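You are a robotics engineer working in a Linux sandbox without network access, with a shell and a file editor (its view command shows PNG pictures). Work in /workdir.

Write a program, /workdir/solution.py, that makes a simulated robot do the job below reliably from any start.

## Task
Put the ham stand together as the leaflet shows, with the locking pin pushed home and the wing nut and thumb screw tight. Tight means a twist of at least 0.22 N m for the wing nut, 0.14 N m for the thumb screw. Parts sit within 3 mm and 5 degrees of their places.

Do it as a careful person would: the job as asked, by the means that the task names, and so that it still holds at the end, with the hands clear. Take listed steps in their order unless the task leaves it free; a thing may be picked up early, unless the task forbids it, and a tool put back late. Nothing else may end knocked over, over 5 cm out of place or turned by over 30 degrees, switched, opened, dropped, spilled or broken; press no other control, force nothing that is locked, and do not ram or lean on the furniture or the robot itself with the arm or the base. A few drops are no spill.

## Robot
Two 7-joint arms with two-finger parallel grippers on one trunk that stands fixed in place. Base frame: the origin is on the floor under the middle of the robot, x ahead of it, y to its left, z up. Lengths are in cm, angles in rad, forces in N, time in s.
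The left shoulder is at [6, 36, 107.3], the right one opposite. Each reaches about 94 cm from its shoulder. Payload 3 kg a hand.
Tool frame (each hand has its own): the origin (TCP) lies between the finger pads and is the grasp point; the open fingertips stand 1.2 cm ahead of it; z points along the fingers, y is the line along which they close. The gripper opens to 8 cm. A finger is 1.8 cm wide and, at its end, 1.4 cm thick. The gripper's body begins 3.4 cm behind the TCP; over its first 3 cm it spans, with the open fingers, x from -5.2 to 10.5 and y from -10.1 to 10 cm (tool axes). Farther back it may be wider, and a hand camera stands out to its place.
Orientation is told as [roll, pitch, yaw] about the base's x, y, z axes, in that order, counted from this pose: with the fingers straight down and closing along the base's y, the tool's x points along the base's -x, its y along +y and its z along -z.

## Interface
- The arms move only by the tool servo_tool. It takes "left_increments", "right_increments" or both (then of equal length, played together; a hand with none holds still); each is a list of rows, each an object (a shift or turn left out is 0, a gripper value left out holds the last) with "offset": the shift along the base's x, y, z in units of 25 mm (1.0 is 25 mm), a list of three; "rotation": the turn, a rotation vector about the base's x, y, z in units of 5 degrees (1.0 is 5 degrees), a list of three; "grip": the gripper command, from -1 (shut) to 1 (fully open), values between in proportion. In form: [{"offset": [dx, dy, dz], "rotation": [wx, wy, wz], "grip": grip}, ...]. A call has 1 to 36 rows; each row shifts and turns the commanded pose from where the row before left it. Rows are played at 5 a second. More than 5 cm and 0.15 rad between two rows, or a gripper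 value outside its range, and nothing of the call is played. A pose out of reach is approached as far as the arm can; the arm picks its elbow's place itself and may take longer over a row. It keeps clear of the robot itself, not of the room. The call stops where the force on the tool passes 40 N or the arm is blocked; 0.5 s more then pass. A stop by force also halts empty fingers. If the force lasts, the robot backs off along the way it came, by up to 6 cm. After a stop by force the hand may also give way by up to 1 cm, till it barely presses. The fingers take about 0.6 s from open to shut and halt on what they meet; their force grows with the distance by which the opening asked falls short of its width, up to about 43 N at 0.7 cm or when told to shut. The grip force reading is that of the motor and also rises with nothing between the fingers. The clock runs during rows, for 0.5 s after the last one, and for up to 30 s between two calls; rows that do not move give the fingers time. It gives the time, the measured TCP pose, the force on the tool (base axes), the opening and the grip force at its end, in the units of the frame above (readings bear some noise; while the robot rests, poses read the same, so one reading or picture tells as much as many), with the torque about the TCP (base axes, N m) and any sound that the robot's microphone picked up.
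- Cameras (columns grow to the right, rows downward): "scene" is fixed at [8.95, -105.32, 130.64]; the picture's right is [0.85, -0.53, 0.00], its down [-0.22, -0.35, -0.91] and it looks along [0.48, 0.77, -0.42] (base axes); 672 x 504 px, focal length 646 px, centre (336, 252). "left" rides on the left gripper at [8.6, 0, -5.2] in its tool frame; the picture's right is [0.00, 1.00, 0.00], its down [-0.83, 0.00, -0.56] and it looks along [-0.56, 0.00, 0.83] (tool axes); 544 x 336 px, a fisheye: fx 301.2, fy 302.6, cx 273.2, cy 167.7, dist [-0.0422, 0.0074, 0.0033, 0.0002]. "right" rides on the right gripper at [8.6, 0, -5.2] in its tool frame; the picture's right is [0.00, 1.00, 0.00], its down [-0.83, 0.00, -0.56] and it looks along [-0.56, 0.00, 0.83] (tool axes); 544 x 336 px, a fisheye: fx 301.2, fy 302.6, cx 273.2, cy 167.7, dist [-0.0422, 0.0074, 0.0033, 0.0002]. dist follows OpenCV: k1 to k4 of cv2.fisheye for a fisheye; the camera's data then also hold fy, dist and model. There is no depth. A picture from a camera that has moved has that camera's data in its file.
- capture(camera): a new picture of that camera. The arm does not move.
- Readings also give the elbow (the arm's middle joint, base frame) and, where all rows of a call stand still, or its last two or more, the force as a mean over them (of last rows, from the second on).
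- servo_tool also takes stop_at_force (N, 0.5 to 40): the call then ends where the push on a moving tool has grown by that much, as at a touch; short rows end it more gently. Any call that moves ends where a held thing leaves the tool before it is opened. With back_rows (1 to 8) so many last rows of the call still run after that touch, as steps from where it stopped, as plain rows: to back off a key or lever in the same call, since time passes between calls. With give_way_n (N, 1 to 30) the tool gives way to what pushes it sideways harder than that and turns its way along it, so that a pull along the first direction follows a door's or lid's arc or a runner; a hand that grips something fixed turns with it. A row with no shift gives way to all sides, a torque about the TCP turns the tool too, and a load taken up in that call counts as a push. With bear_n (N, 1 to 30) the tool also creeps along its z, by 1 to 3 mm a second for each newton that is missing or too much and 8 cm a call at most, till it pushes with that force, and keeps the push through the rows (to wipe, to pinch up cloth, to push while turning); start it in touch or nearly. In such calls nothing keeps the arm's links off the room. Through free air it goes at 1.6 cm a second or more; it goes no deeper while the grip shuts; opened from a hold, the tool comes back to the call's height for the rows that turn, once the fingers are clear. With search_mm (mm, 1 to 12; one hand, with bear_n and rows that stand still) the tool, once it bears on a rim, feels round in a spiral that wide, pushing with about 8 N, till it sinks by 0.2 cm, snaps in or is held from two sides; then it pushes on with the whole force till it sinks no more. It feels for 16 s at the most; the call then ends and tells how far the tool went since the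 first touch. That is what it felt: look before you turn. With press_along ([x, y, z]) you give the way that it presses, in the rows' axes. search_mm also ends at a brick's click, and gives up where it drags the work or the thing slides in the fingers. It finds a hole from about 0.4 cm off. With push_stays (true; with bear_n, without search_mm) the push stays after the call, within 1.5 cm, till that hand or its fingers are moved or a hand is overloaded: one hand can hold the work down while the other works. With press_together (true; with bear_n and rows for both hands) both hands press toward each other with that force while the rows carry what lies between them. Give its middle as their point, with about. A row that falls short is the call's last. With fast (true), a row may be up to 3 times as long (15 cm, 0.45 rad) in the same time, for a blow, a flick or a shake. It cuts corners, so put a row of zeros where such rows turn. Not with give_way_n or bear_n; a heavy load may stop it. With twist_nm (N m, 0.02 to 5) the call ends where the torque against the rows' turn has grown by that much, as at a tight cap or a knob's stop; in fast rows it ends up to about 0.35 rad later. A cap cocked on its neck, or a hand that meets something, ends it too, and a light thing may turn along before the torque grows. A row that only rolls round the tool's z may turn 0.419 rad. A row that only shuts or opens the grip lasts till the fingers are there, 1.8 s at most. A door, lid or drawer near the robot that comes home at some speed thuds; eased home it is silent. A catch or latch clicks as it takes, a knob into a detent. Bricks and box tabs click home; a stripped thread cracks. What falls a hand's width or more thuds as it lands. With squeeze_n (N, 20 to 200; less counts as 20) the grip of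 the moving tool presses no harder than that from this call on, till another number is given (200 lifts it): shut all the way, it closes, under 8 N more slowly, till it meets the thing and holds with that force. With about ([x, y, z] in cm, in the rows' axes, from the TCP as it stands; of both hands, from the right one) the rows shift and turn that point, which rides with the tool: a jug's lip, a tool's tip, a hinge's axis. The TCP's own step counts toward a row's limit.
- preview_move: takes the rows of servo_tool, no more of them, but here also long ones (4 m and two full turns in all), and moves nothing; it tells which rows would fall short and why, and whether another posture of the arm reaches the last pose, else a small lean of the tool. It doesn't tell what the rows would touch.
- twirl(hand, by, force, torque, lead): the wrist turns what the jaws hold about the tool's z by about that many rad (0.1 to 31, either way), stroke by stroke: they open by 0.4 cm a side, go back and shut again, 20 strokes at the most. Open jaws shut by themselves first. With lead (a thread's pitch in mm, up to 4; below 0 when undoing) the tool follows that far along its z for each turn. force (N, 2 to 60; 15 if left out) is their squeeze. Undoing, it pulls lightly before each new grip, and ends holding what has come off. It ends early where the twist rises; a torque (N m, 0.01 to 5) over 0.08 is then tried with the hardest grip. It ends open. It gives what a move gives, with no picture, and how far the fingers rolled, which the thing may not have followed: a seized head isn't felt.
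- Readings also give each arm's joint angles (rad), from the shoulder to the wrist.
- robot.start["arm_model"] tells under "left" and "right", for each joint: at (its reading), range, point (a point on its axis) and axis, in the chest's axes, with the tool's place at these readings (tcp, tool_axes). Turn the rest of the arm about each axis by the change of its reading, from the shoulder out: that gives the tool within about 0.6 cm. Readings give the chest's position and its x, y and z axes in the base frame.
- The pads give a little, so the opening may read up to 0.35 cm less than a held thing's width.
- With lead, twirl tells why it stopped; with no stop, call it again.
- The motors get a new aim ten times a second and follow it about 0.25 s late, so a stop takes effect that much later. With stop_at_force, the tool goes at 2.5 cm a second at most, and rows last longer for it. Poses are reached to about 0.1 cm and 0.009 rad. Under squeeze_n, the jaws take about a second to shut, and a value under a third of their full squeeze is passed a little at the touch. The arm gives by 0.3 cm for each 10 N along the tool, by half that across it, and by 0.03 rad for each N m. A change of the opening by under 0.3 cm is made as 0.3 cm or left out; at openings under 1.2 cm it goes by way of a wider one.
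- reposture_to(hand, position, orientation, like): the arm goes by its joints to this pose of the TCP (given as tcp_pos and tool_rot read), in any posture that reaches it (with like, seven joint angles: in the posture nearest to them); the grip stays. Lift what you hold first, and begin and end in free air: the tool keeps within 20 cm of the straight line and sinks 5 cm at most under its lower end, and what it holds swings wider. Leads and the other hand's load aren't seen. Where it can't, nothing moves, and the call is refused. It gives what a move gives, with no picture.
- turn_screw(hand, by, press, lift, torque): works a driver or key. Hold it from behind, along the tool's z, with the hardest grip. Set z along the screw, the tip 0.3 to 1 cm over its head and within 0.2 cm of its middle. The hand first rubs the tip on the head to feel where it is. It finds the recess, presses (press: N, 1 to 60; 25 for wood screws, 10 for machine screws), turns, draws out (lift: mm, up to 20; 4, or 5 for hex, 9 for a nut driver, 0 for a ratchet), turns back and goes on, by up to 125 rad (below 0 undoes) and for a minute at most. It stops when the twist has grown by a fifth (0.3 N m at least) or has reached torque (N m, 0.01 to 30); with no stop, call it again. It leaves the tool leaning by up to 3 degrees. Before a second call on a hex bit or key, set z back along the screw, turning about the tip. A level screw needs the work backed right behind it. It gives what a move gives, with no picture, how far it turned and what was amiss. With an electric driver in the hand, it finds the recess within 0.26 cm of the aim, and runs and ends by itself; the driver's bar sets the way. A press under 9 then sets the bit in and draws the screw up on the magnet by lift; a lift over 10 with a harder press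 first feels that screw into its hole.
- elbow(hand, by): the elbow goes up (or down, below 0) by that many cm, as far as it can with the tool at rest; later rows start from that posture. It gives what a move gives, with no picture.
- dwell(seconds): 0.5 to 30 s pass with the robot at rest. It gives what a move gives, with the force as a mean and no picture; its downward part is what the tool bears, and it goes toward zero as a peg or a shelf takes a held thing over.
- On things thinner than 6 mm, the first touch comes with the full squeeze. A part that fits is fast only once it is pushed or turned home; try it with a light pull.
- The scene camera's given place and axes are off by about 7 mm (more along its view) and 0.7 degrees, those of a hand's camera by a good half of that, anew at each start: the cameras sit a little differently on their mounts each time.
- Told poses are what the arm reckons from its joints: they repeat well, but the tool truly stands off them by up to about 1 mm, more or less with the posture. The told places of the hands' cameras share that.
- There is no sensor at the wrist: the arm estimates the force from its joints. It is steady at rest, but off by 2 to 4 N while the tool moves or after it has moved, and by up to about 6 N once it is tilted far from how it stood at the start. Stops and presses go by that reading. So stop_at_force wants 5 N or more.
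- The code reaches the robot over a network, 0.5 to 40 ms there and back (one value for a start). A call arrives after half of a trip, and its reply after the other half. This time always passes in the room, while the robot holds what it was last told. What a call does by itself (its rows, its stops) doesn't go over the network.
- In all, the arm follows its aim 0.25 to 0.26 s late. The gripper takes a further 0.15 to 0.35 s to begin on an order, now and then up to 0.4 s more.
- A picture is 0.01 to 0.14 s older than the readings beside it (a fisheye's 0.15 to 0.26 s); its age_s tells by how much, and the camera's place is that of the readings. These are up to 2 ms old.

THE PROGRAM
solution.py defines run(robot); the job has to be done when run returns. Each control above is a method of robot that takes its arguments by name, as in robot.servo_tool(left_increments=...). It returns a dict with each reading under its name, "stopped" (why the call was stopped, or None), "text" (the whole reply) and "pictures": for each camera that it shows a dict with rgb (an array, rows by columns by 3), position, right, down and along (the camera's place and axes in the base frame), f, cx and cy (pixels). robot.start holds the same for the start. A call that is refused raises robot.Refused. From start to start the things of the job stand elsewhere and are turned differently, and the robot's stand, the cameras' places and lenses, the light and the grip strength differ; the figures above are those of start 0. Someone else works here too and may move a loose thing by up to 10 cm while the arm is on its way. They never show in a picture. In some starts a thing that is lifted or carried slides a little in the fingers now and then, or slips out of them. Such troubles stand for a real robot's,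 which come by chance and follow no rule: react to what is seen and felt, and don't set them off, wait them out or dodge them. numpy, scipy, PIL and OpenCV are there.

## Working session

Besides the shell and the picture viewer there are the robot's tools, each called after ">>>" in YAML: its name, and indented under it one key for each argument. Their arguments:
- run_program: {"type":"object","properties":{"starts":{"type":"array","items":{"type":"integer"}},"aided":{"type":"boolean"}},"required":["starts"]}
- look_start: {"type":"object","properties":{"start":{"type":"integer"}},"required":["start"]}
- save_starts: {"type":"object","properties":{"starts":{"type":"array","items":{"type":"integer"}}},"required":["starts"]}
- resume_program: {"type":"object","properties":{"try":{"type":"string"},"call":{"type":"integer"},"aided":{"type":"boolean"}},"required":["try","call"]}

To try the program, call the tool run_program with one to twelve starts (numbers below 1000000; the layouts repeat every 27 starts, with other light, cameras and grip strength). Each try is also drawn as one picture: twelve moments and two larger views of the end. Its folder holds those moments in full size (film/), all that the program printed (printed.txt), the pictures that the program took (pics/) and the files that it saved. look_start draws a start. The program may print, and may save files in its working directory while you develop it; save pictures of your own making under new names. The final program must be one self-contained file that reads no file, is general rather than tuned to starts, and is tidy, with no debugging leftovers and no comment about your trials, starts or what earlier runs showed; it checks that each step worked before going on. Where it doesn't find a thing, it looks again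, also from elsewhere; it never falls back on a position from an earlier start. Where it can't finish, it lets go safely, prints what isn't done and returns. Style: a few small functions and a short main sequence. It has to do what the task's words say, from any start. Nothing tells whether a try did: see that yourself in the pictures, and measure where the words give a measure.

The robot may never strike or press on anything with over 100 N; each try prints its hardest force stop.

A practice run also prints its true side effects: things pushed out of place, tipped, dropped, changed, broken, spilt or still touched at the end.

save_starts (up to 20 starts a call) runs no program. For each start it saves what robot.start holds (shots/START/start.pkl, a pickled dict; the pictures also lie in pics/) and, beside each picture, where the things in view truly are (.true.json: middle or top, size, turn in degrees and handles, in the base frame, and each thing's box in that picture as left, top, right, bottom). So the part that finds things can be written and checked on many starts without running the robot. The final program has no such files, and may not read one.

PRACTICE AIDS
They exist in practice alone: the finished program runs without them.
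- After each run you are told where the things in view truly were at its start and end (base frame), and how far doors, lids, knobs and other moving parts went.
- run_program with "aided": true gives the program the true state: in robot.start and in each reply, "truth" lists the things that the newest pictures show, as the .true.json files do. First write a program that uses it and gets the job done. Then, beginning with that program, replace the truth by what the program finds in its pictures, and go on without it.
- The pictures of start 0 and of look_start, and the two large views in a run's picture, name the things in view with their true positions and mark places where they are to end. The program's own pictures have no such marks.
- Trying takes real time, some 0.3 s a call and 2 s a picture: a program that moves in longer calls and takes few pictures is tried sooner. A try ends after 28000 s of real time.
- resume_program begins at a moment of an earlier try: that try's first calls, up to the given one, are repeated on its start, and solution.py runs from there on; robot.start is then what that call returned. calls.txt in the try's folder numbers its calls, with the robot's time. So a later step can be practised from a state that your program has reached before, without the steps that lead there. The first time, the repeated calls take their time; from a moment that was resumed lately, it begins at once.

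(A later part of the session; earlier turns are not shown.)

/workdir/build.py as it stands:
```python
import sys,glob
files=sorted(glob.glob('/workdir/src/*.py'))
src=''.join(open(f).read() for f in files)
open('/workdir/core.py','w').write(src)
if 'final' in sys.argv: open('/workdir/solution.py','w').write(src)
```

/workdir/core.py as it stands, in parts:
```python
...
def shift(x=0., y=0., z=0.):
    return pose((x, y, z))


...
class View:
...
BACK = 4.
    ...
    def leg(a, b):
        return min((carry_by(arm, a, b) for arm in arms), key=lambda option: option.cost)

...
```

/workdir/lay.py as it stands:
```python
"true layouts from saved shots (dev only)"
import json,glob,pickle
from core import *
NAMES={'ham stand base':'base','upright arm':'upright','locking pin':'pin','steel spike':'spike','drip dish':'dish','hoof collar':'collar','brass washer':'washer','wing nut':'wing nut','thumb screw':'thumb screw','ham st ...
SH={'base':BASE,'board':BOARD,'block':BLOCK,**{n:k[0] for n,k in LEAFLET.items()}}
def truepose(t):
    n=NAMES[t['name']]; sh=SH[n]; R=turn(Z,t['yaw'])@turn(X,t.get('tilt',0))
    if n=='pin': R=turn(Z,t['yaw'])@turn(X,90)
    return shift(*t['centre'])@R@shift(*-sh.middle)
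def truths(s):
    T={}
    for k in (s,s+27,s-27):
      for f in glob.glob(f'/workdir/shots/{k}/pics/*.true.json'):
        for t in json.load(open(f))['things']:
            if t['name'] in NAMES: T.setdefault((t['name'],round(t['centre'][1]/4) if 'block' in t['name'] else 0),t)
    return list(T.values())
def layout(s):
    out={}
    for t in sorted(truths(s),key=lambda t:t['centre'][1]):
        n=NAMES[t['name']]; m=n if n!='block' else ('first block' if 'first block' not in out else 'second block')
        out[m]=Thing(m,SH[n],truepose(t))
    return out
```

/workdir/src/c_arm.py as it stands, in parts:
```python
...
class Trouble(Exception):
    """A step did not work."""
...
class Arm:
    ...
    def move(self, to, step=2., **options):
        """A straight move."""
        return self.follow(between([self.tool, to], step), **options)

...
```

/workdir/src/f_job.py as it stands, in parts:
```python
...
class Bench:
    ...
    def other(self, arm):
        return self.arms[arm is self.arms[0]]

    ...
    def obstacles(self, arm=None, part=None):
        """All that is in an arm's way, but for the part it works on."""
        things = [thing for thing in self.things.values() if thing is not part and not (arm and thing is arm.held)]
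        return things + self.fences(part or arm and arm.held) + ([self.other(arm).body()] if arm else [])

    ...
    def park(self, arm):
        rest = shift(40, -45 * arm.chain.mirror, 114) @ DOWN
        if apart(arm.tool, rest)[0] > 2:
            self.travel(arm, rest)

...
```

```bash
cd /workdir; cat src/e_plan.py src/f_job.py; cat exp.py harness.py
```

```text
# ---------------------------------------------------------------- planning

Stop = collections.namedtuple('Stop', 'pose way cost')
Leg = collections.namedtuple('Leg', 'cost arm grasp source target')
NO_LEG = Leg(np.inf, None, None, None, None)
BACK = 4.
LIFT = 3.5 * Z


def tool_costs(arm, tools, widths, way, things):
    """The cost of bringing the open hand to each pose from behind, and of drawing it away along the way."""
    costs, least = np.full(len(tools), np.inf), np.ones(len(tools))
    good = np.flatnonzero(tools[:, 2, 2] < .1)
    if len(good):
        good = good[clearance(carry(tools[good], np.vstack(HAND)), things, far=.5) > .08]
    q = np.zeros((len(tools), 7))
    if len(good):
        q[good], costs[good] = arm.chain.solve(tools[good])
    for moved in (tools, tools @ shift(z=-BACK), shift(*way) @ tools, tools @ shift(z=-BACK / 3), shift(*way / 3) @ tools):
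        for width in set(widths[np.isfinite(costs)]):
            good = np.flatnonzero(np.isfinite(costs) & (widths == width))
            there, strain = arm.chain.solve(moved[good], q[good], pull=0, rounds=4)
            room = np.minimum(clearance(carry(moved[good], hand_points(width + SLACK)), things, far=.6),
                              clearance(arm.chain.balls(there), things, arm.chain.RADII, far=.6))
            least[good] = np.minimum(least[good], room)
            costs[good] = np.where(room > .08, np.maximum(costs[good], strain), np.inf)
    good = np.flatnonzero(np.isfinite(costs))
    if len(good):
        costs[good] += 3 * (clearance(carry(shift(z=5) @ tools[good] @ shift(z=-BACK), HAND_SKIN), things, far=1.) < 1)
    return costs + 1.5 * (1 + tools[:, 2, 2]) + 2 * (1 - least / .6)


def visit(arm, kind, stop, grasps, things):
    """What it costs an arm to hold a part at a stop by each grasp, and the best of the like poses of the part."""
    likes = stop.pose @ kind.turns
    tools = (likes @ np.array([grasp.tool for grasp in grasps])[:, None]).reshape(-1, 4, 4)
    widths = np.repeat([grasp.width for grasp in grasps], kind.fold)
    costs = tool_costs(arm, tools, widths, stop.way, things).reshape(-1, kind.fold)
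    return costs.min(1) + [grasp.cost for grasp in grasps], likes[costs.argmin(1)]


def plan(arms, kind, source, target, waysides, things, fit_for_target):
    """The first carry of the cheapest chain found that takes a part from source to target by wayside stops."""
    tables = collections.defaultdict(lambda: np.full(len(kind.grasps), np.nan))
    everything = np.arange(len(kind.grasps))
    final = np.flatnonzero([fit_for_target(grasp) for grasp in kind.grasps])

    def costs(arm, stop, which):
        table = tables[arm, id(stop)]
        new = which[np.isnan(table[which])]
        if len(new):
            table[new] = visit(arm, kind, stop, [kind.grasps[k] for k in new], things)[0]
        return table[which]

    def carry_by(arm, a, b):
        which = final if b is target else everything
        which = which[np.isfinite(costs(arm, b if b is target else a, which))]
        if not len(which):
            return NO_LEG
        total = costs(arm, a, which) + costs(arm, b, which) + b.cost
        return Leg(total.min(), arm, kind.grasps[which[total.argmin()]], a, b)

    def leg(a, b):
        return min((carry_by(arm, a, b) for arm in arms), key=lambda option: option.cost)

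    first = leg(source, target)
    best, ahead, behind = first.cost, [], []
    for count, stop in enumerate(waysides):
        if best < 6 + count / 6:
            break
        ahead.append(leg(source, stop))
        behind.append(leg(stop, target))
        if ahead[-1].cost + behind[-1].cost < best:
            best, first = ahead[-1].cost + behind[-1].cost, ahead[-1]
    if best < np.inf:
        return first
    ahead, behind = (sorted((a for a in legs if a.cost < np.inf), key=lambda a: a.cost) for legs in (ahead, behind))
    for a, b in sorted(itertools.product(ahead, behind), key=lambda pair: pair[0].cost + pair[1].cost):
        if leg(a.target, b.source).cost < np.inf:
            return a
    raise Trouble('no way to grasp it and carry it there')


def waysides(kind, rests, tops, things):
    """Free places on level tops where a part can be put down for a new grasp; the handiest first."""
    stops = []
    for top, spots in tops:
        for spot, rest in itertools.product(spots, rests):
            for yaw in range(0, 360 // kind.fold if rest[2, 2] > .99 else 360, 30):
                at = top.pose @ shift(*spot) @ turn(Z, yaw) @ rest
                points = carry(at, kind.skin)
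                feet = carry(inv(top.pose), points[points[:, 2] < points[:, 2].min() + .1]) - spot
                borne = feet[top.shape.depth(feet + spot - .2 * Z) < 0]
                steady = len(borne) == len(feet) or len(borne) > 2 and (borne.min(0)[:2] < -1.2).all() and (borne.max(0)[:2] > 1.2).all()
                if steady and clearance(points[None] + .7 * Z, things)[0] > .6:
                    stops.append(Stop(at, LIFT, 2 + np.hypot(at[0, 3] - 55, at[1, 3]) / 20))
    return sorted(stops, key=lambda stop: stop.cost)


# ---------------------------------------------------------------- the work

TABLE = 80.
DOWN = turn(Y, 180)
SQUEEZE = 40


def on_top(thing, cm=.3, degrees=3.):
    return spread((cm, cm, .05), (.3, .3, degrees))


def in_hand(arm, loose=1.):
    return spread((.15 * loose, .03, .1 * loose), (.5, 3 * loose, 1), arm.tool)


class Bench:
    """The two arms and all that is known to stand before them."""

    def __init__(self, robot):
        self.arms = [Arm(robot, side) for side in ('left', 'right')]
        self.things, self.done = {}, []

    def other(self, arm):
        return self.arms[arm is self.arms[0]]

    def fences(self, part=None):
        """The table, and the room to keep out of behind and beside the board and the base."""
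        board, back = self.things['board'].pose, 14.7
        if part:
            back = max(back, carry(inv(board) @ part.pose, part.shape.corners)[:, 1].max() + 1.5)
        return [Thing('fence', Solid([body]), board) for body in (
            box(-80, 120, -15, 80, -10, 0), box(-60, 100, back, 80, 0, 6.6), box(-60, 100, 40, 80, 0, 50),
            box(-60, -24, -12, 80, 0, 21), box(65, 120, -12, 80, 0, 28))]

    def obstacles(self, arm=None, part=None):
        """All that is in an arm's way, but for the part it works on."""
        things = [thing for thing in self.things.values() if thing is not part and not (arm and thing is arm.held)]
        return things + self.fences(part or arm and arm.held) + ([self.other(arm).body()] if arm else [])

    def travel(self, arm, to):
        arm.travel(to, self.obstacles(arm))

    def park(self, arm):
        rest = shift(40, -45 * arm.chain.mirror, 114) @ DOWN
        if apart(arm.tool, rest)[0] > 2:
            self.travel(arm, rest)

    def measure(self, loose, views, **options):
        """Fits things to pictures; what a hand holds is known anew by that."""
        scores = fit(loose, views, self.things.values(), **options)
        for arm in self.arms:
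            if arm.held in loose:
                arm.hold = inv(arm.tool) @ arm.held.pose
        return scores

    def look(self, arm, point, distance, unlike=()):
        """Takes a picture of a point from a free place, turned unlike some earlier pictures."""
        turns = np.array([turn(Z, yaw) @ turn(Y, -pitch) @ DOWN for yaw in range(0, 360, 20) for pitch in (-30, -15, 0, 15, 30)])
        tools = np.array([shift(*point - carry(at @ arm.mount, (0, -.1 * distance, distance))) @ at for at in turns])
        q, costs = arm.chain.solve(tools)
        things = self.obstacles(arm)
        eyes = (tools @ arm.mount)[:, :3, 3]
        costs += .3 * abs(q - arm.joints).sum(1) + 3 * (1 - unit(eyes - point)[:, 2])
        for view in unlike:
            costs += 3 * np.exp(-(np.array([apart(view.tool, at)[1] for at in tools]) / 50) ** 2)
        costs[arm.room(q, things, tools) < 1.5] = np.inf
        for k in np.argsort(costs)[:np.isfinite(costs).sum()]:
            if not any(thing.shape.hides(carry(inv(thing.pose), [point + 3 * unit(eyes[k] - point)]), carry(inv(thing.pose), eyes[k]))[0]
                       for thing in things):
                arm.travel(tools[k], things)
                return View(arm)
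        raise Trouble('the %s arm finds no place to look from' % arm.side)


def opening(arm, tool, width, things):
    """The widest useful opening of the jaws that is clear at a tool pose."""
    for slack in (2., 1.4):
        if width + slack <= 8 and clearance(carry(tool, hand_points(width + slack))[None], things)[0] > .3:
            return width + slack
    return min(8, width + SLACK)


def pick(bench, leg, part):
    """Takes a part by the grasp of a leg and lifts it."""
    arm, grasp, things = leg.arm, leg.grasp, bench.obstacles(leg.arm, part)
    bench.park(bench.other(arm))
    part.pose = visit(arm, part.shape, leg.source, [grasp], things)[1][0]
    arm.grip(opening(arm, part.pose @ grasp.tool, grasp.width, things + [part]))
    arm.travel(part.pose @ grasp.tool @ shift(z=-BACK), bench.obstacles(arm, part) + [part])
    before = part.pose
    score = bench.measure({part: on_top(part)}, [View(arm)], reaches=(8, 5, 3, 2, 1.5))
    print(' pick', part.name, arm.side, score.round(2), gap(before, part.pose).round(2))
    arm.move(part.pose @ grasp.tool @ shift(z=-BACK / 2))
    stopped = arm.move(part.pose @ grasp.tool, step=.5, stop_at_force=10)
    arm.grip(0, squeeze_n=SQUEEZE)
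    if abs(arm.width + .08 - grasp.width) > .25:
        print(' width', arm.width, stopped)
        arm.grip(grasp.width + SLACK)
        arm.move(arm.tool @ shift(z=-BACK))
        raise Trouble('the jaws missed the ' + part.name)
    arm.held, arm.hold = part, inv(arm.tool) @ part.pose
    arm.hold[1, 3] -= (arm.hold @ grasp.tool)[1, 3]
    stopped = arm.move(shift(*LIFT) @ arm.tool, step=.7)
    before = arm.hold
    score = bench.measure({part: in_hand(arm)}, [View(arm)], reaches=(8, 5, 3, 2, 1.5))
    print(' held', stopped, arm.width, score.round(2), gap(before, arm.hold).round(3))


def release(bench, arm):
    """Opens the jaws and draws the hand back."""
    part = arm.held
    arm.held = None
    arm.grip(opening(arm, arm.tool, arm.width + .1, bench.obstacles(arm)))
    arm.move(arm.tool @ shift(z=-BACK), step=1)


def put_down(bench, leg):
    """Stands the held part at a wayside stop."""
    arm, part = leg.arm, leg.arm.held
    to = visit(arm, part.shape, leg.target, [leg.grasp], bench.obstacles(arm))[1][0]
    bench.travel(arm, shift(*LIFT) @ to @ inv(arm.hold))
    before = arm.hold
    score = bench.measure({part: in_hand(arm)}, [View(arm)])
    print(' down', score.round(2), gap(before, arm.hold).round(3))
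    arm.move(shift(z=.5) @ to @ inv(arm.hold))
    stopped = arm.move(shift(z=-.1) @ to @ inv(arm.hold), step=.15, stop_at_force=6)
    print(' stood', stopped, gap(to, part.pose).round(2), arm.force)
    release(bench, arm)
    part.pose = to


def hover(bench, leg, receiver, over=.5):
    """Brings the held part over its place, and tells that place."""
    arm, part = leg.arm, leg.arm.held
    place = inv(receiver.pose) @ visit(arm, part.shape, leg.target, [leg.grasp], bench.obstacles(arm))[1][0]
    bench.travel(arm, shift(*leg.target.way) @ receiver.pose @ place @ inv(arm.hold))
    for _ in range(2):
        before = arm.hold, receiver.pose
        loose = on_top(receiver, .2, 1) if receiver.name == 'base' else spread((.2, .2, .1), .7)
        scores = bench.measure({part: in_hand(arm, .5), receiver: loose}, [View(arm)])
        print(' hover', scores.round(2), gap(before[0], arm.hold).round(3), gap(before[1], receiver.pose).round(3))
        arm.move(receiver.pose @ place @ shift(z=part.shape.stroke + over) @ inv(arm.hold), step=.5)
    return receiver.pose @ place
from harness import *
def calibrate(bench):
    T=bench.things; views=[]
    for arm,names in zip(bench.arms,(('board',)*4,('base',)*4)):
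        arm.grip(8); bench.park(bench.other(arm)); mine=[]
        for n in names: mine.append(bench.look(arm,carry(T[n].pose,(0,0,2)),27,mine))
        views+=mine
    before=[a.mount for a in bench.arms]; b0=T['base'].pose
    sc=bench.measure({T[n]:spread((.5,.5,.02),(.05,.05,2)) for n in('base','board')},views,reaches=(14,10,7,5,3,2,1.5,1.5),calibrate=True)
    print('cal',sc,[gap(m,a.mount) for m,a in zip(before,bench.arms)],gap(b0,T['base'].pose))
def stops(bench,part,things):
    kind=part.shape; T=bench.things
    rests=[r for r in kind.rests if r[2,2]>.99 and kind is not PIN or kind in(UPRIGHT,NUT,SCREW,PIN) and abs(r[2,0])<.05 and r[2,2]>-.9]
    tops=[(T['board'],[(x,y,1.4) for x in(-14,-7,0,7,14) for y in(-11,-4,3)]),(T['base'],[(x,y,2.78) for x in(-8,0,8) for y in(-5.8,5.8)]+[(0,0,2.48),(8,0,2.78),(-13.5,0,7),(-18,5.5,2.78),(-18,-5.5,2.78)])]
    return waysides(kind,rests,tops,things)
def bring(bench,name,over=.5):
    CUR['tag']=name
    kind,on,place=LEAFLET[name]; part=bench.things[name]; G=bench.things[on].pose@place
    if kind is NUT: G=G@turn(Z,90)
    target=Stop(G,G[:3,2]*(kind.stroke+1.2),0)
    while True:
        things=bench.obstacles(None,part)
        leg=plan(bench.arms,kind,Stop(part.pose,LIFT,0),target,stops(bench,part,things),things,lambda g: kind not in(NUT,SCREW) or g.tool[2,2]<-.99)
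        pick(bench,leg,part)
        if leg.target is target: break
        put_down(bench,leg)
    return leg.arm,hover(bench,leg,bench.things[on],over)
def simple(bench,name):
    arm,goal=bring(bench,name); part=arm.held
    st=arm.move(goal@shift(z=-.1)@inv(arm.hold),step=.3,stop_at_force=7)
    print(' seat',name,st,gap(goal,part.pose),arm.force)
    View(arm); release(bench,arm)
    part.pose=goal; sc=bench.measure({part:spread(.2,2)},[View(arm)]); print(' after',sc,gap(goal,part.pose)); snap(arm.robot,bench,name)
"dev only: logging, snapshots and truth seeds"
import sys,os,pickle,io,time,traceback,glob
sys.path.insert(0,'/workdir')
import core
from core import *
from lay import NAMES,SH,truepose,layout
np.set_printoptions(precision=3,suppress=True,linewidth=200)
SHAPES={k:v for k,v in vars(core).items() if isinstance(v,Solid)}
class Robot:
    def __init__(s,r): s.r=r; s.start=r.start; s.Refused=r.Refused; s.n=0; s.truth={}; s.texts=[]; s.up(r.start)
    def up(s,r):
        for t in r.get('truth',[]) or []: s.truth[t['name'],round(t['centre'][1]/4) if 'block' in t['name'] else 0]=t
        s.last=r
    def __getattr__(s,k):
        f=getattr(s.r,k)
        def g(**kw):
            r=f(**kw); s.n+=1; s.up(r)
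            ex=[l for l in r['text'].split('\n') if l.strip() and 'joints allow' not in l and not l.startswith(('left_','right_','chest','clock'))]
            if ex and k not in('capture','preview_move'): print('   [%d %s] %s'%(s.n,k,' | '.join(ex)[:400]))
            return r
        return g
def dumps(o):
    f=io.BytesIO(); p=pickle.Pickler(f); ids={id(v):k for k,v in SHAPES.items()}
    p.persistent_id=lambda x:'robot' if isinstance(x,Robot) else ids.get(id(x)); p.dump(o); return f.getvalue()
def loads(b,robot=None):
    u=pickle.Unpickler(io.BytesIO(b)); u.persistent_load=lambda k:robot if k=='robot' else SHAPES[k]; return u.load()
LOG=[]; CUR={}
_init=View.__init__
def init(s,arm):
    _init(s,arm); b=CUR.get('bench')
    LOG.append(dict(n=arm.robot.n,side=arm.side,lens=s.lens,tool=s.tool,width=arm.width,mount=arm.mount,held=arm.held and arm.held.name,tag=CUR.get('tag'),things={k:t.pose for k,t in b.things.items()} if b else {},truth=list(arm.robot.truth.values())))
    s.log=LOG[-1]
View.__init__=init
_fit=core.fit
def fit2(loose,views,others,**kw):
    r=_fit(loose,views,others,**kw)
    for v in views:
        if hasattr(v,'log'): v.log.setdefault('fits',{}).update({t.name:(t.pose,float(x)) for t,x in zip(loose,r)}); v.log['mount']=v.arm.mount
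    return r
core.fit=fit2
def snap(robot,o,tag=''):
    open('snap%d.pkl'%robot.n,'wb').write(dumps(o)); print('== snap',robot.n,tag)
def unsnap(robot,run,n):
    robot.n=n; return loads(open(glob.glob('/workdir/runs/%s*/snap%d.pkl'%(run,n))[0],'rb').read(),robot)
def main(go):
    def run(robot):
        t=time.time()
        try: go(Robot(robot))
        except Exception: print(traceback.format_exc()[-900:])
        finally: pickle.dump(LOG,open('log.pkl','wb')); print('real %.0fs'%(time.time()-t))
    return run
def seed(bench,s):
    bench.things=layout(s%27)
    for t in bench.things.values():
        if getattr(t.shape,'fold',1)==ROUND and abs(t.pose[2,2])<.95:
            z=t.pose[:3,2]; y=unit(np.cross(Z,z)); t.pose[:3,:3]=np.c_[np.cross(y,z),y,z]
def whichstart(): return int(os.getcwd().split('start')[-1].split('_')[0])
class Offline(View):
    def __init__(s,l,arm=None):
        s.lens,s.tool,s.error,s.log=l['lens'],l['tool'],np.zeros(6),l
        s.arm=arm or type('A',(),dict(mount=l['mount'],side=l['side']))()
        s.blinds=[Thing('finger',FINGER_SOLID,s.tool@f) for f in fingers(l['width'])]
        s.image=cv2.GaussianBlur(255*(s.lens['rgb'].astype(np.float32)/255)**1.5,(0,0),.7); s.size=np.array(s.image.shape[1::-1])
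def things_of(l,fitted=True):
    T={k:Thing(k,SH[k],p) for k,p in l['things'].items()}
    if fitted:
        for k,(p,_) in l.get('fits',{}).items():
            if k in SH: T[k]=Thing(k,SH[k],p)
    return T
def picture(v,things,others=(),size=520,crop=None,gamma=.7,pad=15,label='',dots=True):
    from PIL import Image,ImageDraw
    uv=[v.outline(t,others)[1] for t in things]; lo,hi=np.zeros(2,int),v.size
    if crop is not None:
        c=np.vstack([v.pixels(carry(t.pose,t.shape.corners)) if isinstance(t,Thing) else v.pixels(np.array(t)) for t in crop]); lo=np.clip(c.min(0)-pad,0,v.size-20).astype(int); hi=np.clip(c.max(0)+pad,lo+20,v.size).astype(int)
    k=size/max(hi-lo); a=(255*(v.lens['rgb'][lo[1]:hi[1],lo[0]:hi[0]]/255.)**gamma).astype(np.uint8)
    im=Image.fromarray(a).resize((int((hi[0]-lo[0])*k),int((hi[1]-lo[1])*k)),Image.BICUBIC); d=ImageDraw.Draw(im)
    if dots:
      for u,col in zip(uv,itertools.cycle([(0,255,0),(255,0,255),(0,255,255),(255,255,0)])):
        for x,y in (u-lo+.5)*k: d.rectangle([x-.5,y-.5,x+.5,y+.5],fill=col)
    d.text((2,2),label,fill=(255,0,0)); return im
def tile(ims,f='/tmp/a.png',width=1600):
    from PIL import Image
    x=y=h=0; pos=[]
    for im in ims:
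        if x+im.width>width: x=0;y+=h+2;h=0
        pos.append((x,y)); x+=im.width+2; h=max(h,im.height)
    W=Image.new('RGB',(width,y+h))
    for im,p in zip(ims,pos): W.paste(im,p)
    W.save(f)
def getlog(run): return pickle.load(open(glob.glob('/workdir/runs/%s*/log.pkl'%run)[0],'rb'))
```

>>> resume_program:
  try: "008_start10"
  call: 71
  aided: true

```text
start 10: the program ran to its end; ended at 177 s after 29 calls; force stops 1, the hardest at 45 N; side effects: none; picture: runs/011_start10/film.png
truly, at the start (base frame, cm): ham stand base middle [72.8, -15.0, 83.5], turned -91.0 degrees; upright arm middle [80.0, 37.1, 92.4], turned -90.0 degrees; locking pin middle [65.7, 22.0, 83.2], turned -90.0 degrees; cradle block middle [81.4, 22.5, 83.6], turned -90.0 degrees; cradle block middle [81.4, 14.5, 83.6], turned -90.0 degrees; steel spike middle [74.5, 12.5, 82.9], turned -90.0 degrees; drip dish middle [63.7, 37.5, 82.4], turned -90.0 degrees; hoof collar middle [72.0, 31.5, 85.3], turned -90.0 degrees; brass washer middle [63.5, 16.2, 82.4], turned -90.0 degrees; wing nut middle [63.0, 27.5, 82.5], turned 0.0 degrees; thumb screw middle [58.0, 7.9, 81.5], turned -147.0 degrees; ham stand parts board middle [71.5, 27.0, 81.7], turned -90.0 degrees; coffee pot middle [69.0, 58.0, 90.0], turned -40.0 degrees
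truly, at the end (base frame, cm): ham stand base middle [72.8, -15.0, 83.5], turned -91.0 degrees; upright arm middle [80.0, 37.1, 92.4], turned -90.0 degrees; locking pin middle [65.7, 22.0, 83.2], turned -90.0 degrees; cradle block middle [75.6, 8.0, 82.2], turned 180.0 degrees; cradle block middle [68.1, -27.5, 84.3], turned -90.0 degrees; steel spike middle [74.5, 12.5, 82.9], turned -90.0 degrees; drip dish middle [63.7, 37.5, 82.4], turned -90.0 degrees; hoof collar middle [72.0, 31.5, 85.3], turned -90.0 degrees; brass washer middle [63.5, 16.2, 82.4], turned -90.0 degrees; thumb screw middle [58.0, 7.9, 81.5], turned -147.0 degrees; small clay dish middle [95.0, -5.0, 81.8], turned 180.0 degrees; ripe tomato middle [89.7, 18.0, 82.4], turned -150.0 degrees; ripe tomato middle [95.2, 11.1, 82.5], turned 180.0 degrees; ham stand parts board middle [71.5, 27.0, 81.7], turned -90.0 degrees; ball of churro dough middle [90.8, -24.7, 82.2], turned 180.0 degrees; ripe tomato middle [95.1, 25.2, 82.5], turned -120.0 degrees
 pick second block left [0.52] [-0.04 -0.16  0.07  0.   -0.   -0.  ]
 held None 2.54 [0.42] [ 0.089 -0.01  -0.041 -0.001  0.017  0.004]
 down [0.39] [ 0.001 -0.002 -0.005 -0.002 -0.004 -0.002]
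 stood None [0.07 0.02 0.19 0.   0.   0.  ] [-0.4  0.3  3.7]
 pick second block right [0.13] [ 0.18 -0.08  0.01 -0.   -0.    0.01]
   [97 servo_tool] stops so far: 1, the hardest at 45 N | stopped in row 2 (right hand): the force on the tool passed its limit at 45 N (the readings are from after the stop); the commanded pose is now the measured one
   [98 servo_tool] heard: thud | stops so far: 1, the hardest at 45 N
 width 0.0 stopped in row 2 (right hand): the force on the tool passed its limit at 45 N (the readings are from after the stop); the commanded pose is now the measured one
   [99 servo_tool] stops so far: 1, the hardest at 45 N
   [100 servo_tool] stops so far: 1, the hardest at 45 N
Traceback (most recent call last):
  File "/workdir/harness.py", line 48, in run
    try: go(Robot(robot))
         ~~^^^^^^^^^^^^^^
  File "solution.py", line 6, in run
    for n in ('second block','spike','dish','upright'): simple(bench,n)
                                                        ~~~~~~^^^^^^^^^
  File "/workdir/exp.py", line 29, in simple
    arm,goal=bring(bench,name); part=arm.held
             ~~~~~^^^^^^^^^^^^
  File "/workdir/exp.py", line 24, in bring
    pick(bench,leg,part)
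    ~~~~^^^^^^^^^^^^^^^^
  File "/workdir/core.py", line 821, in pick
    raise Trouble('the jaws missed the ' + part.name)
core.Trouble: the jaws missed the second block

real 54s
```

View /workdir/runs/011_start10/film.png

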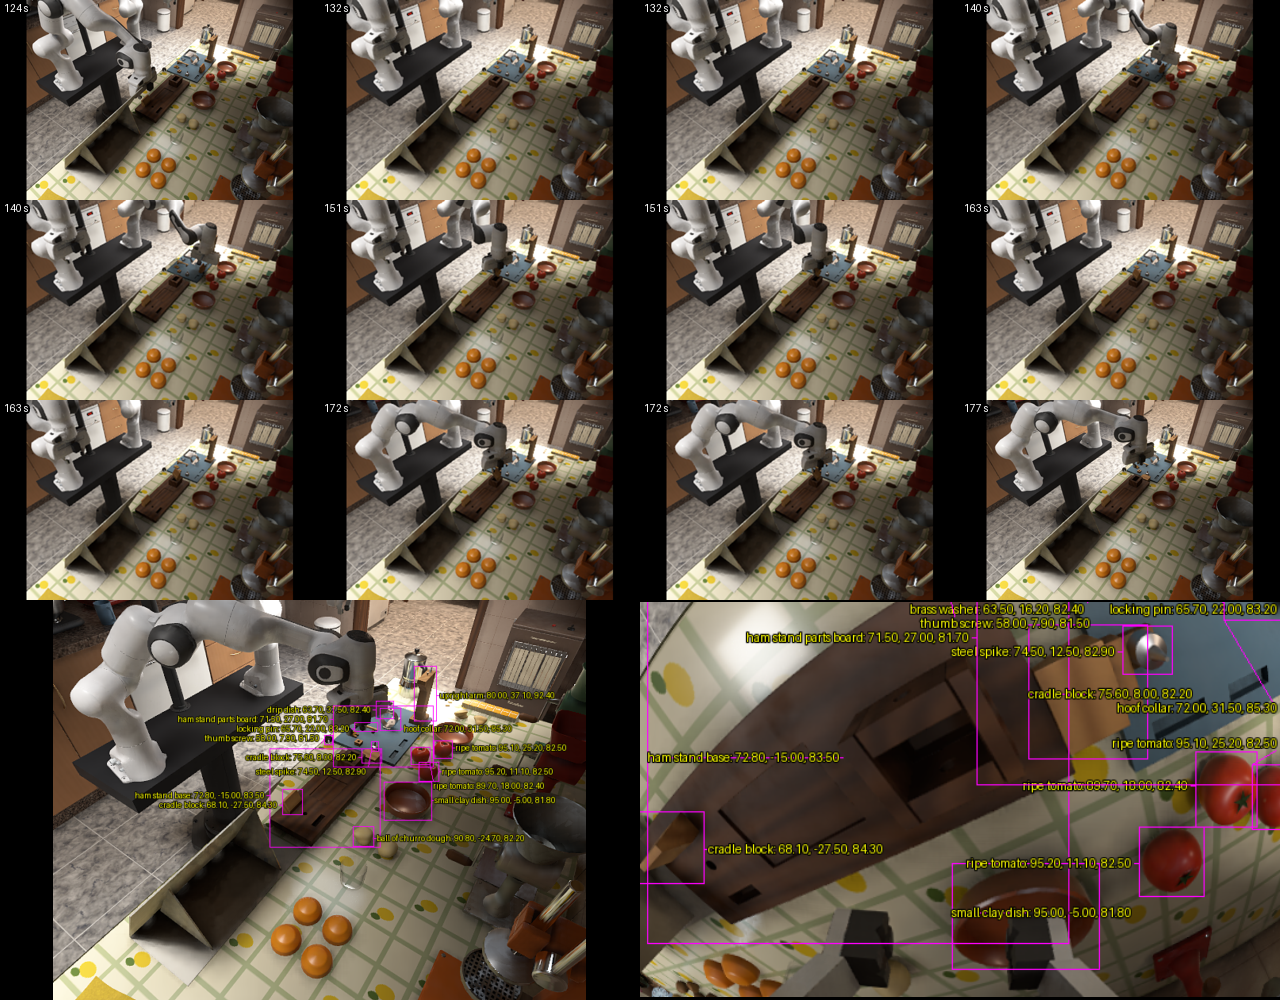

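```bash
cd /workdir; cat v1.py; cat runs/011_start10/calls.txt | tail -32 | cut -c1-200; python v1.py 011 "[0,1,2,3]" 500 60
```

```text
from harness import *
L=getlog(sys.argv[1]); ims=[]; size=int(sys.argv[3]) if len(sys.argv)>3 else 530
for i in eval(sys.argv[2]):
    l=L[i]; v=Offline(l); T=things_of(l); f=[T[k] for k in l.get('fits',{}) if k in T]
    crop=[t for t in f if t.name not in('base','board','upright')] if len(sys.argv)>4 else None
    ims.append(picture(v,f,T.values(),size,crop or None,pad=int(sys.argv[4]) if len(sys.argv)>4 else 0,label='%d n%d %s %s'%(i%len(L),l['n'],l['side'],l['tag'])))
tile(ims); print(len(L))
69 122.7 s servo_tool
70 123.7 s dwell
71 123.8 s capture
72 132.5 s servo_tool
73 133.8 s servo_tool
74 139.1 s servo_tool
75 140.1 s dwell
76 140.1 s capture
77 141.0 s servo_tool
78 142.4 s servo_tool
79 143.7 s servo_tool
80 145.4 s servo_tool
81 146.4 s dwell
82 146.4 s capture
83 151.0 s servo_tool
84 152.0 s dwell
85 152.0 s capture
86 152.9 s servo_tool
87 154.2 s servo_tool
88 155.4 s servo_tool
89 156.9 s servo_tool
90 162.8 s servo_tool
91 164.4 s servo_tool
92 169.6 s servo_tool
93 170.6 s servo_tool
94 171.7 s dwell
95 171.7 s capture
96 172.6 s servo_tool
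97 173.5 s servo_tool
98 174.8 s servo_tool
99 176.3 s servo_tool
100 177.4 s servo_tool
4
```

View /tmp/a.png

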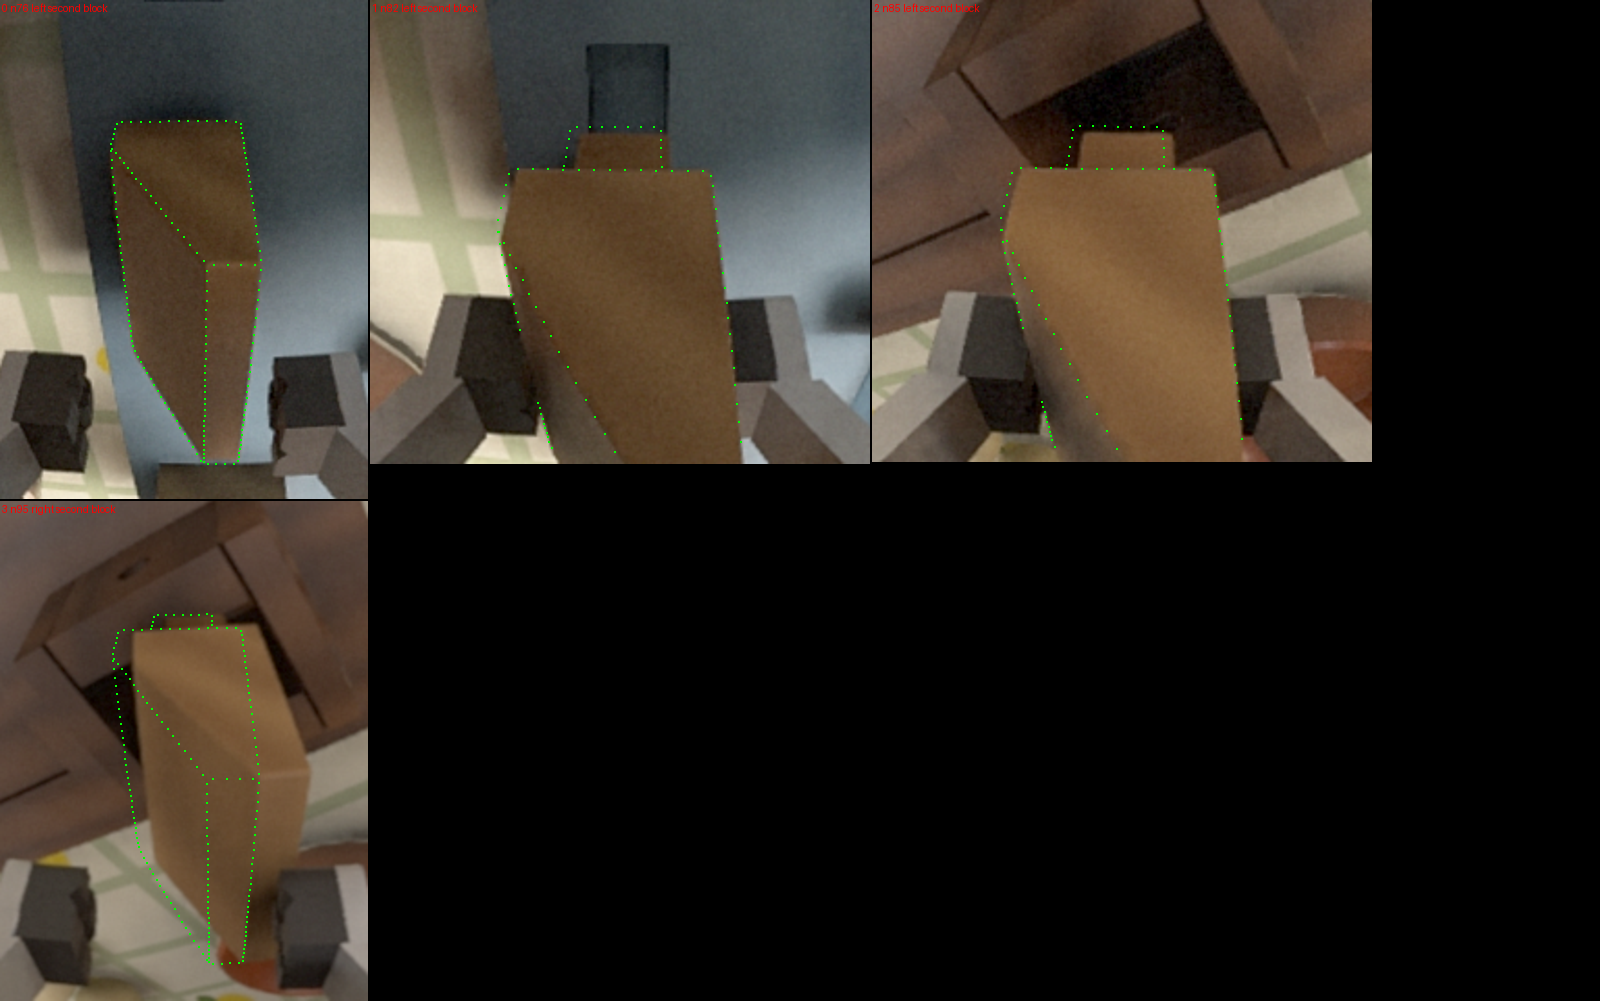

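```bash
cd /workdir; sed -i 's/,(-13.5,0,7),/,/' exp.py; python - <<'E'
import re
s=open('src/f_job.py').read()
s=s.replace("""    arm, grasp, things = leg.arm, leg.grasp, bench.obstacles(leg.arm, part)
    bench.park(bench.other(arm))
""","""    arm, grasp = leg.arm, leg.grasp
    bench.park(bench.other(arm))
    things = bench.obstacles(arm, part)
""")
s=s.replace("""    arm.move(part.pose @ grasp.tool @ shift(z=-BACK / 2))
""","""    if score[0] < .18:
        raise Trouble('the %s is not where it was' % part.name)
    arm.move(part.pose @ grasp.tool @ shift(z=-BACK / 2))
""")
open('src/f_job.py','w').write(s)
E
python build.py; cat t8.py fake.py t9.py lay.py
```

```text
from fake import *
import exp,contextlib
_pick=exp.pick
def pick(bench,leg,part):
    leg.arm.robot.want=leg.grasp.width; T=leg.source.pose@leg.grasp.tool; CUR['txt']+=leg.arm.side[0]; _pick(bench,leg,part); CUR['txt']+='%.0f'%np.degrees(np.arccos(-leg.arm.tool[2,2].clip(-1,1)))
exp.pick=pick; exp.snap=lambda*a:0
for s in map(int,sys.argv[1:]):
    robot=Fake(s); bench=Bench(robot); seed(bench,s); t0=time.time(); CUR['txt']=''
    with contextlib.redirect_stdout(io.StringIO()):
      exp.calibrate(bench)
      for n in LEAFLET:
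        CUR['txt']+=' '+n[:5]+':'
        try:
            arm,goal=exp.bring(bench,n); part=arm.held; arm.move(goal@inv(arm.hold)); release(bench,arm); part.pose=goal
        except Trouble as e:
            CUR['txt']+='FAIL(%s@%s)'%(str(e)[:22],'/'.join(f.name for f in traceback.extract_tb(e.__traceback__)[2:4])); open('/tmp/fail_%d_%s.pkl'%(s,n[:3]),'wb').write(dumps((bench,robot.s)))
            for a in bench.arms: a.held=None; robot.s.update({k:v for k,v in robot.start.items() if k.startswith(a.side)}); a.note(robot.s)
            bench.things[n].pose=bench.things[LEAFLET[n][1]].pose@LEAFLET[n][2]
    print(s,'%.0fs n%d r%d'%(time.time()-t0,robot.n,robot.rows),CUR['txt'],flush=True); LOG.clear()
"dev only: kinematic stand-in for the robot; no pictures"
from harness import *
import harness
class Fake(Robot):
    class Refused(Exception): pass
    def __init__(s,k):
        s.start=pickle.load(open(f'/workdir/shots/{k}/start.pkl','rb')); s.s={a:b for a,b in s.start.items() if a not in('pictures','arm_model')}; s.n=0; s.truth={}; s.rows=0
        s.ch={h:Chain(s.start,h) for h in('left','right')}; s.want=0; s.worst=(9,None)
        for h,c in s.ch.items(): c.low,c.high=np.transpose(s.start['arm_model'][h]['range'])+[[.03],[-.03]]; c.low[3]=.5
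    def dwell(s,**k): s.n+=1; return dict(s.s,stopped=None,text='')
    def capture(s,camera): s.n+=1; return dict(pictures={camera:s.start['pictures'][camera]})
    def servo_tool(s,about=None,**k):
        s.n+=1
        for h,c in s.ch.items():
            rows=k.get(h+'_increments'); 
            if not rows: continue
            assert len(rows)<=36
            T=read_pose(s.s,h); q=np.array(s.s[h+'_joint angles']); s.rows+=len(rows)
            for r in rows:
                st=np.r_[np.array(r.get('offset',(0,0,0)))*2.5,np.radians(r.get('rotation',(0,0,0)))*5]
                assert np.linalg.norm(st[:3])<5 and np.linalg.norm(st[3:])<.42
                T=nudge(T,st); q=c.solve(T[None],q,pull=0,rounds=3)[0][0]
                if 'grip' in r: s.s[h+'_grip_width']=max((r['grip']+1)*4,s.want-.08 if r['grip']<=-1 else 0)
            T=c.forward(q[None])[0][0]; s.s[h+'_tcp_pos']=list(T[:3,3]); s.s[h+'_tool_rot']=list(Rotation.from_matrix((T@turn(Y,180))[:3,:3]).as_euler('xyz')); s.s[h+'_joint angles']=list(q)
        return dict(s.s,stopped=None,text='')
core.fit=lambda loose,*a,**k:np.ones(len(loose))*.5
def fromsnap(run,n):
    k=int(glob.glob('/workdir/runs/%s*'%run)[0].split('start')[-1]); robot=Fake(k%27); bench=unsnap(robot,run,n)
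    for a in bench.arms:
        h=a.side; robot.s.update({h+'_tcp_pos':list(a.tool[:3,3]),h+'_tool_rot':list(Rotation.from_matrix((a.tool@turn(Y,180))[:3,:3]).as_euler('xyz')),h+'_joint angles':list(a.joints),h+'_grip_width':a.width})
    return robot,bench
from fake import *
import exp
if ":" in sys.argv[1]: robot,bench=fromsnap(sys.argv[1].split(":")[0],int(sys.argv[1].split(":")[1]))
else: s=int(sys.argv[1]); robot=Fake(s); bench,robot.s=loads(open('/tmp/fail_%d_%s.pkl'%(s,sys.argv[2][:3]),'rb').read(),robot)
_route=Arm.route
def route(self,to,end,things):
    try: return _route(self,to,end,things)
    except Trouble:
        print('from',self.tool[:3,3],self.joints,'to',to[:3,3],end)
        for q in (self.joints,end): print(sorted((round(float(self.room(q[None],[t])[0]),2),t.name) for t in things)[:3])
        for d in((0,0,1),(0,0,2),(0,-1,0),(0,-2,0),(-1,0,0),(-3,0,0),(-3,-3,3),(-5,0,5)):
            q=self.chain.solve((shift(*d)@to)[None],end)[0]; print(d,sorted((round(float(self.room(q,[t])[0]),2),t.name) for t in things)[:2])
        raise
Arm.route=route
_pick=exp.pick
def pick(bench,leg,part): robot.want=leg.grasp.width; _pick(bench,leg,part)
exp.pick=pick
exp.bring(bench,sys.argv[2])
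"true layouts from saved shots (dev only)"
import json,glob,pickle
from core import *
NAMES={'ham stand base':'base','upright arm':'upright','locking pin':'pin','steel spike':'spike','drip dish':'dish','hoof collar':'collar','brass washer':'washer','wing nut':'wing nut','thumb screw':'thumb screw','ham stand parts board':'board','cradle block':'block'}
SH={'base':BASE,'board':BOARD,'block':BLOCK,**{n:k[0] for n,k in LEAFLET.items()}}
def truepose(t):
    n=NAMES[t['name']]; sh=SH[n]; R=turn(Z,t['yaw'])@turn(X,t.get('tilt',0))
    if n=='pin': R=turn(Z,t['yaw'])@turn(X,90)
    return shift(*t['centre'])@R@shift(*-sh.middle)
def truths(s):
    T={}
    for k in (s,s+27,s-27):
      for f in glob.glob(f'/workdir/shots/{k}/pics/*.true.json'):
        for t in json.load(open(f))['things']:
            if t['name'] in NAMES: T.setdefault((t['name'],round(t['centre'][1]/4) if 'block' in t['name'] else 0),t)
    return list(T.values())
def layout(s):
    out={}
    for t in sorted(truths(s),key=lambda t:t['centre'][1]):
        n=NAMES[t['name']]; m=n if n!='block' else ('first block' if 'first block' not in out else 'second block')
        out[m]=Thing(m,SH[n],truepose(t))
    return out
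```

>>> resume_program:
  try: "008_start10"
  call: 71
  aided: true

```text
start 10: the program ran to its end; ended at 171 s after 23 calls; force stops 0; side effects: ham cheek0 is still touched; picture: runs/012_start10/film.png
truly, at the start (base frame, cm): ham stand base middle [72.8, -15.0, 83.5], turned -91.0 degrees; upright arm middle [80.0, 37.1, 92.4], turned -90.0 degrees; locking pin middle [65.7, 22.0, 83.2], turned -90.0 degrees; cradle block middle [81.4, 22.5, 83.6], turned -90.0 degrees; cradle block middle [81.4, 14.5, 83.6], turned -90.0 degrees; steel spike middle [74.5, 12.5, 82.9], turned -90.0 degrees; drip dish middle [63.7, 37.5, 82.4], turned -90.0 degrees; hoof collar middle [72.0, 31.5, 85.3], turned -90.0 degrees; brass washer middle [63.5, 16.2, 82.4], turned -90.0 degrees; wing nut middle [63.0, 27.5, 82.5], turned 0.0 degrees; thumb screw middle [58.0, 7.9, 81.5], turned -147.0 degrees; ham stand parts board middle [71.5, 27.0, 81.7], turned -90.0 degrees; coffee pot middle [69.0, 58.0, 90.0], turned -40.0 degrees
truly, at the end (base frame, cm): ham stand base middle [72.8, -15.0, 83.5], turned -91.0 degrees; upright arm middle [80.0, 37.1, 92.4], turned -90.0 degrees; locking pin middle [65.7, 22.0, 83.2], turned -90.0 degrees; cradle block middle [60.2, 13.1, 84.5], turned 150.0 degrees; cradle block middle [68.1, -27.5, 84.3], turned -90.0 degrees; steel spike middle [74.5, 12.5, 82.9], turned -90.0 degrees; drip dish middle [63.7, 37.5, 82.4], turned -90.0 degrees; hoof collar middle [72.0, 31.5, 85.3], turned -90.0 degrees; brass washer middle [63.5, 16.2, 82.4], turned -90.0 degrees; wing nut middle [63.0, 27.5, 82.5], turned 0.0 degrees; thumb screw middle [58.0, 7.9, 81.5], turned -147.0 degrees; ham stand parts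 board middle [71.5, 27.0, 81.7], turned -90.0 degrees; ripe tomato middle [89.7, 18.0, 82.4], turned -150.0 degrees; ripe tomato middle [95.2, 11.1, 82.5], turned 180.0 degrees; ripe tomato middle [95.1, 25.2, 82.5], turned -120.0 degrees; small clay dish middle [95.0, -5.0, 81.8], turned 180.0 degrees
 pick second block left [0.5] [-0.04 -0.16  0.05  0.   -0.   -0.  ]
 held None 2.56 [0.4] [ 0.077 -0.008 -0.069  0.001  0.018  0.009]
 down [0.41] [-0.008 -0.003 -0.008 -0.    -0.007  0.001]
   [87 servo_tool] stopped in row 5 (left hand): the force on the tool changed by as much as was asked; the commanded pose now lies on the row's line, as far along as the tool got
 stood stopped in row 5 (left hand): the force on the tool changed by as much as was asked; the commanded pose now lies on the row's line, as far along as the tool got [ 0.1  -0.01  0.16 -0.    0.   -0.  ] [-0.8  0.3  1. ]
 pick second block right [0.15] [ 0.02 -0.11  0.01 -0.    0.    0.01]
Traceback (most recent call last):
  File "/workdir/harness.py", line 48, in run
    try: go(Robot(robot))
         ~~^^^^^^^^^^^^^^
  File "solution.py", line 6, in run
    for n in ('second block','spike','dish','upright'): simple(bench,n)
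                                                        ~~~~~~^^^^^^^^^
  File "/workdir/exp.py", line 29, in simple
    arm,goal=bring(bench,name); part=arm.held
             ~~~~~^^^^^^^^^^^^
  File "/workdir/exp.py", line 24, in bring
    pick(bench,leg,part)
    ~~~~^^^^^^^^^^^^^^^^
  File "/workdir/core.py", line 816, in pick
    raise Trouble('the %s is not where it was' % part.name)
core.Trouble: the second block is not where it was

real 40s
```

```bash
cd /workdir; python v1.py 012 "[1,2,3]" 500 90
```

```text
4
```

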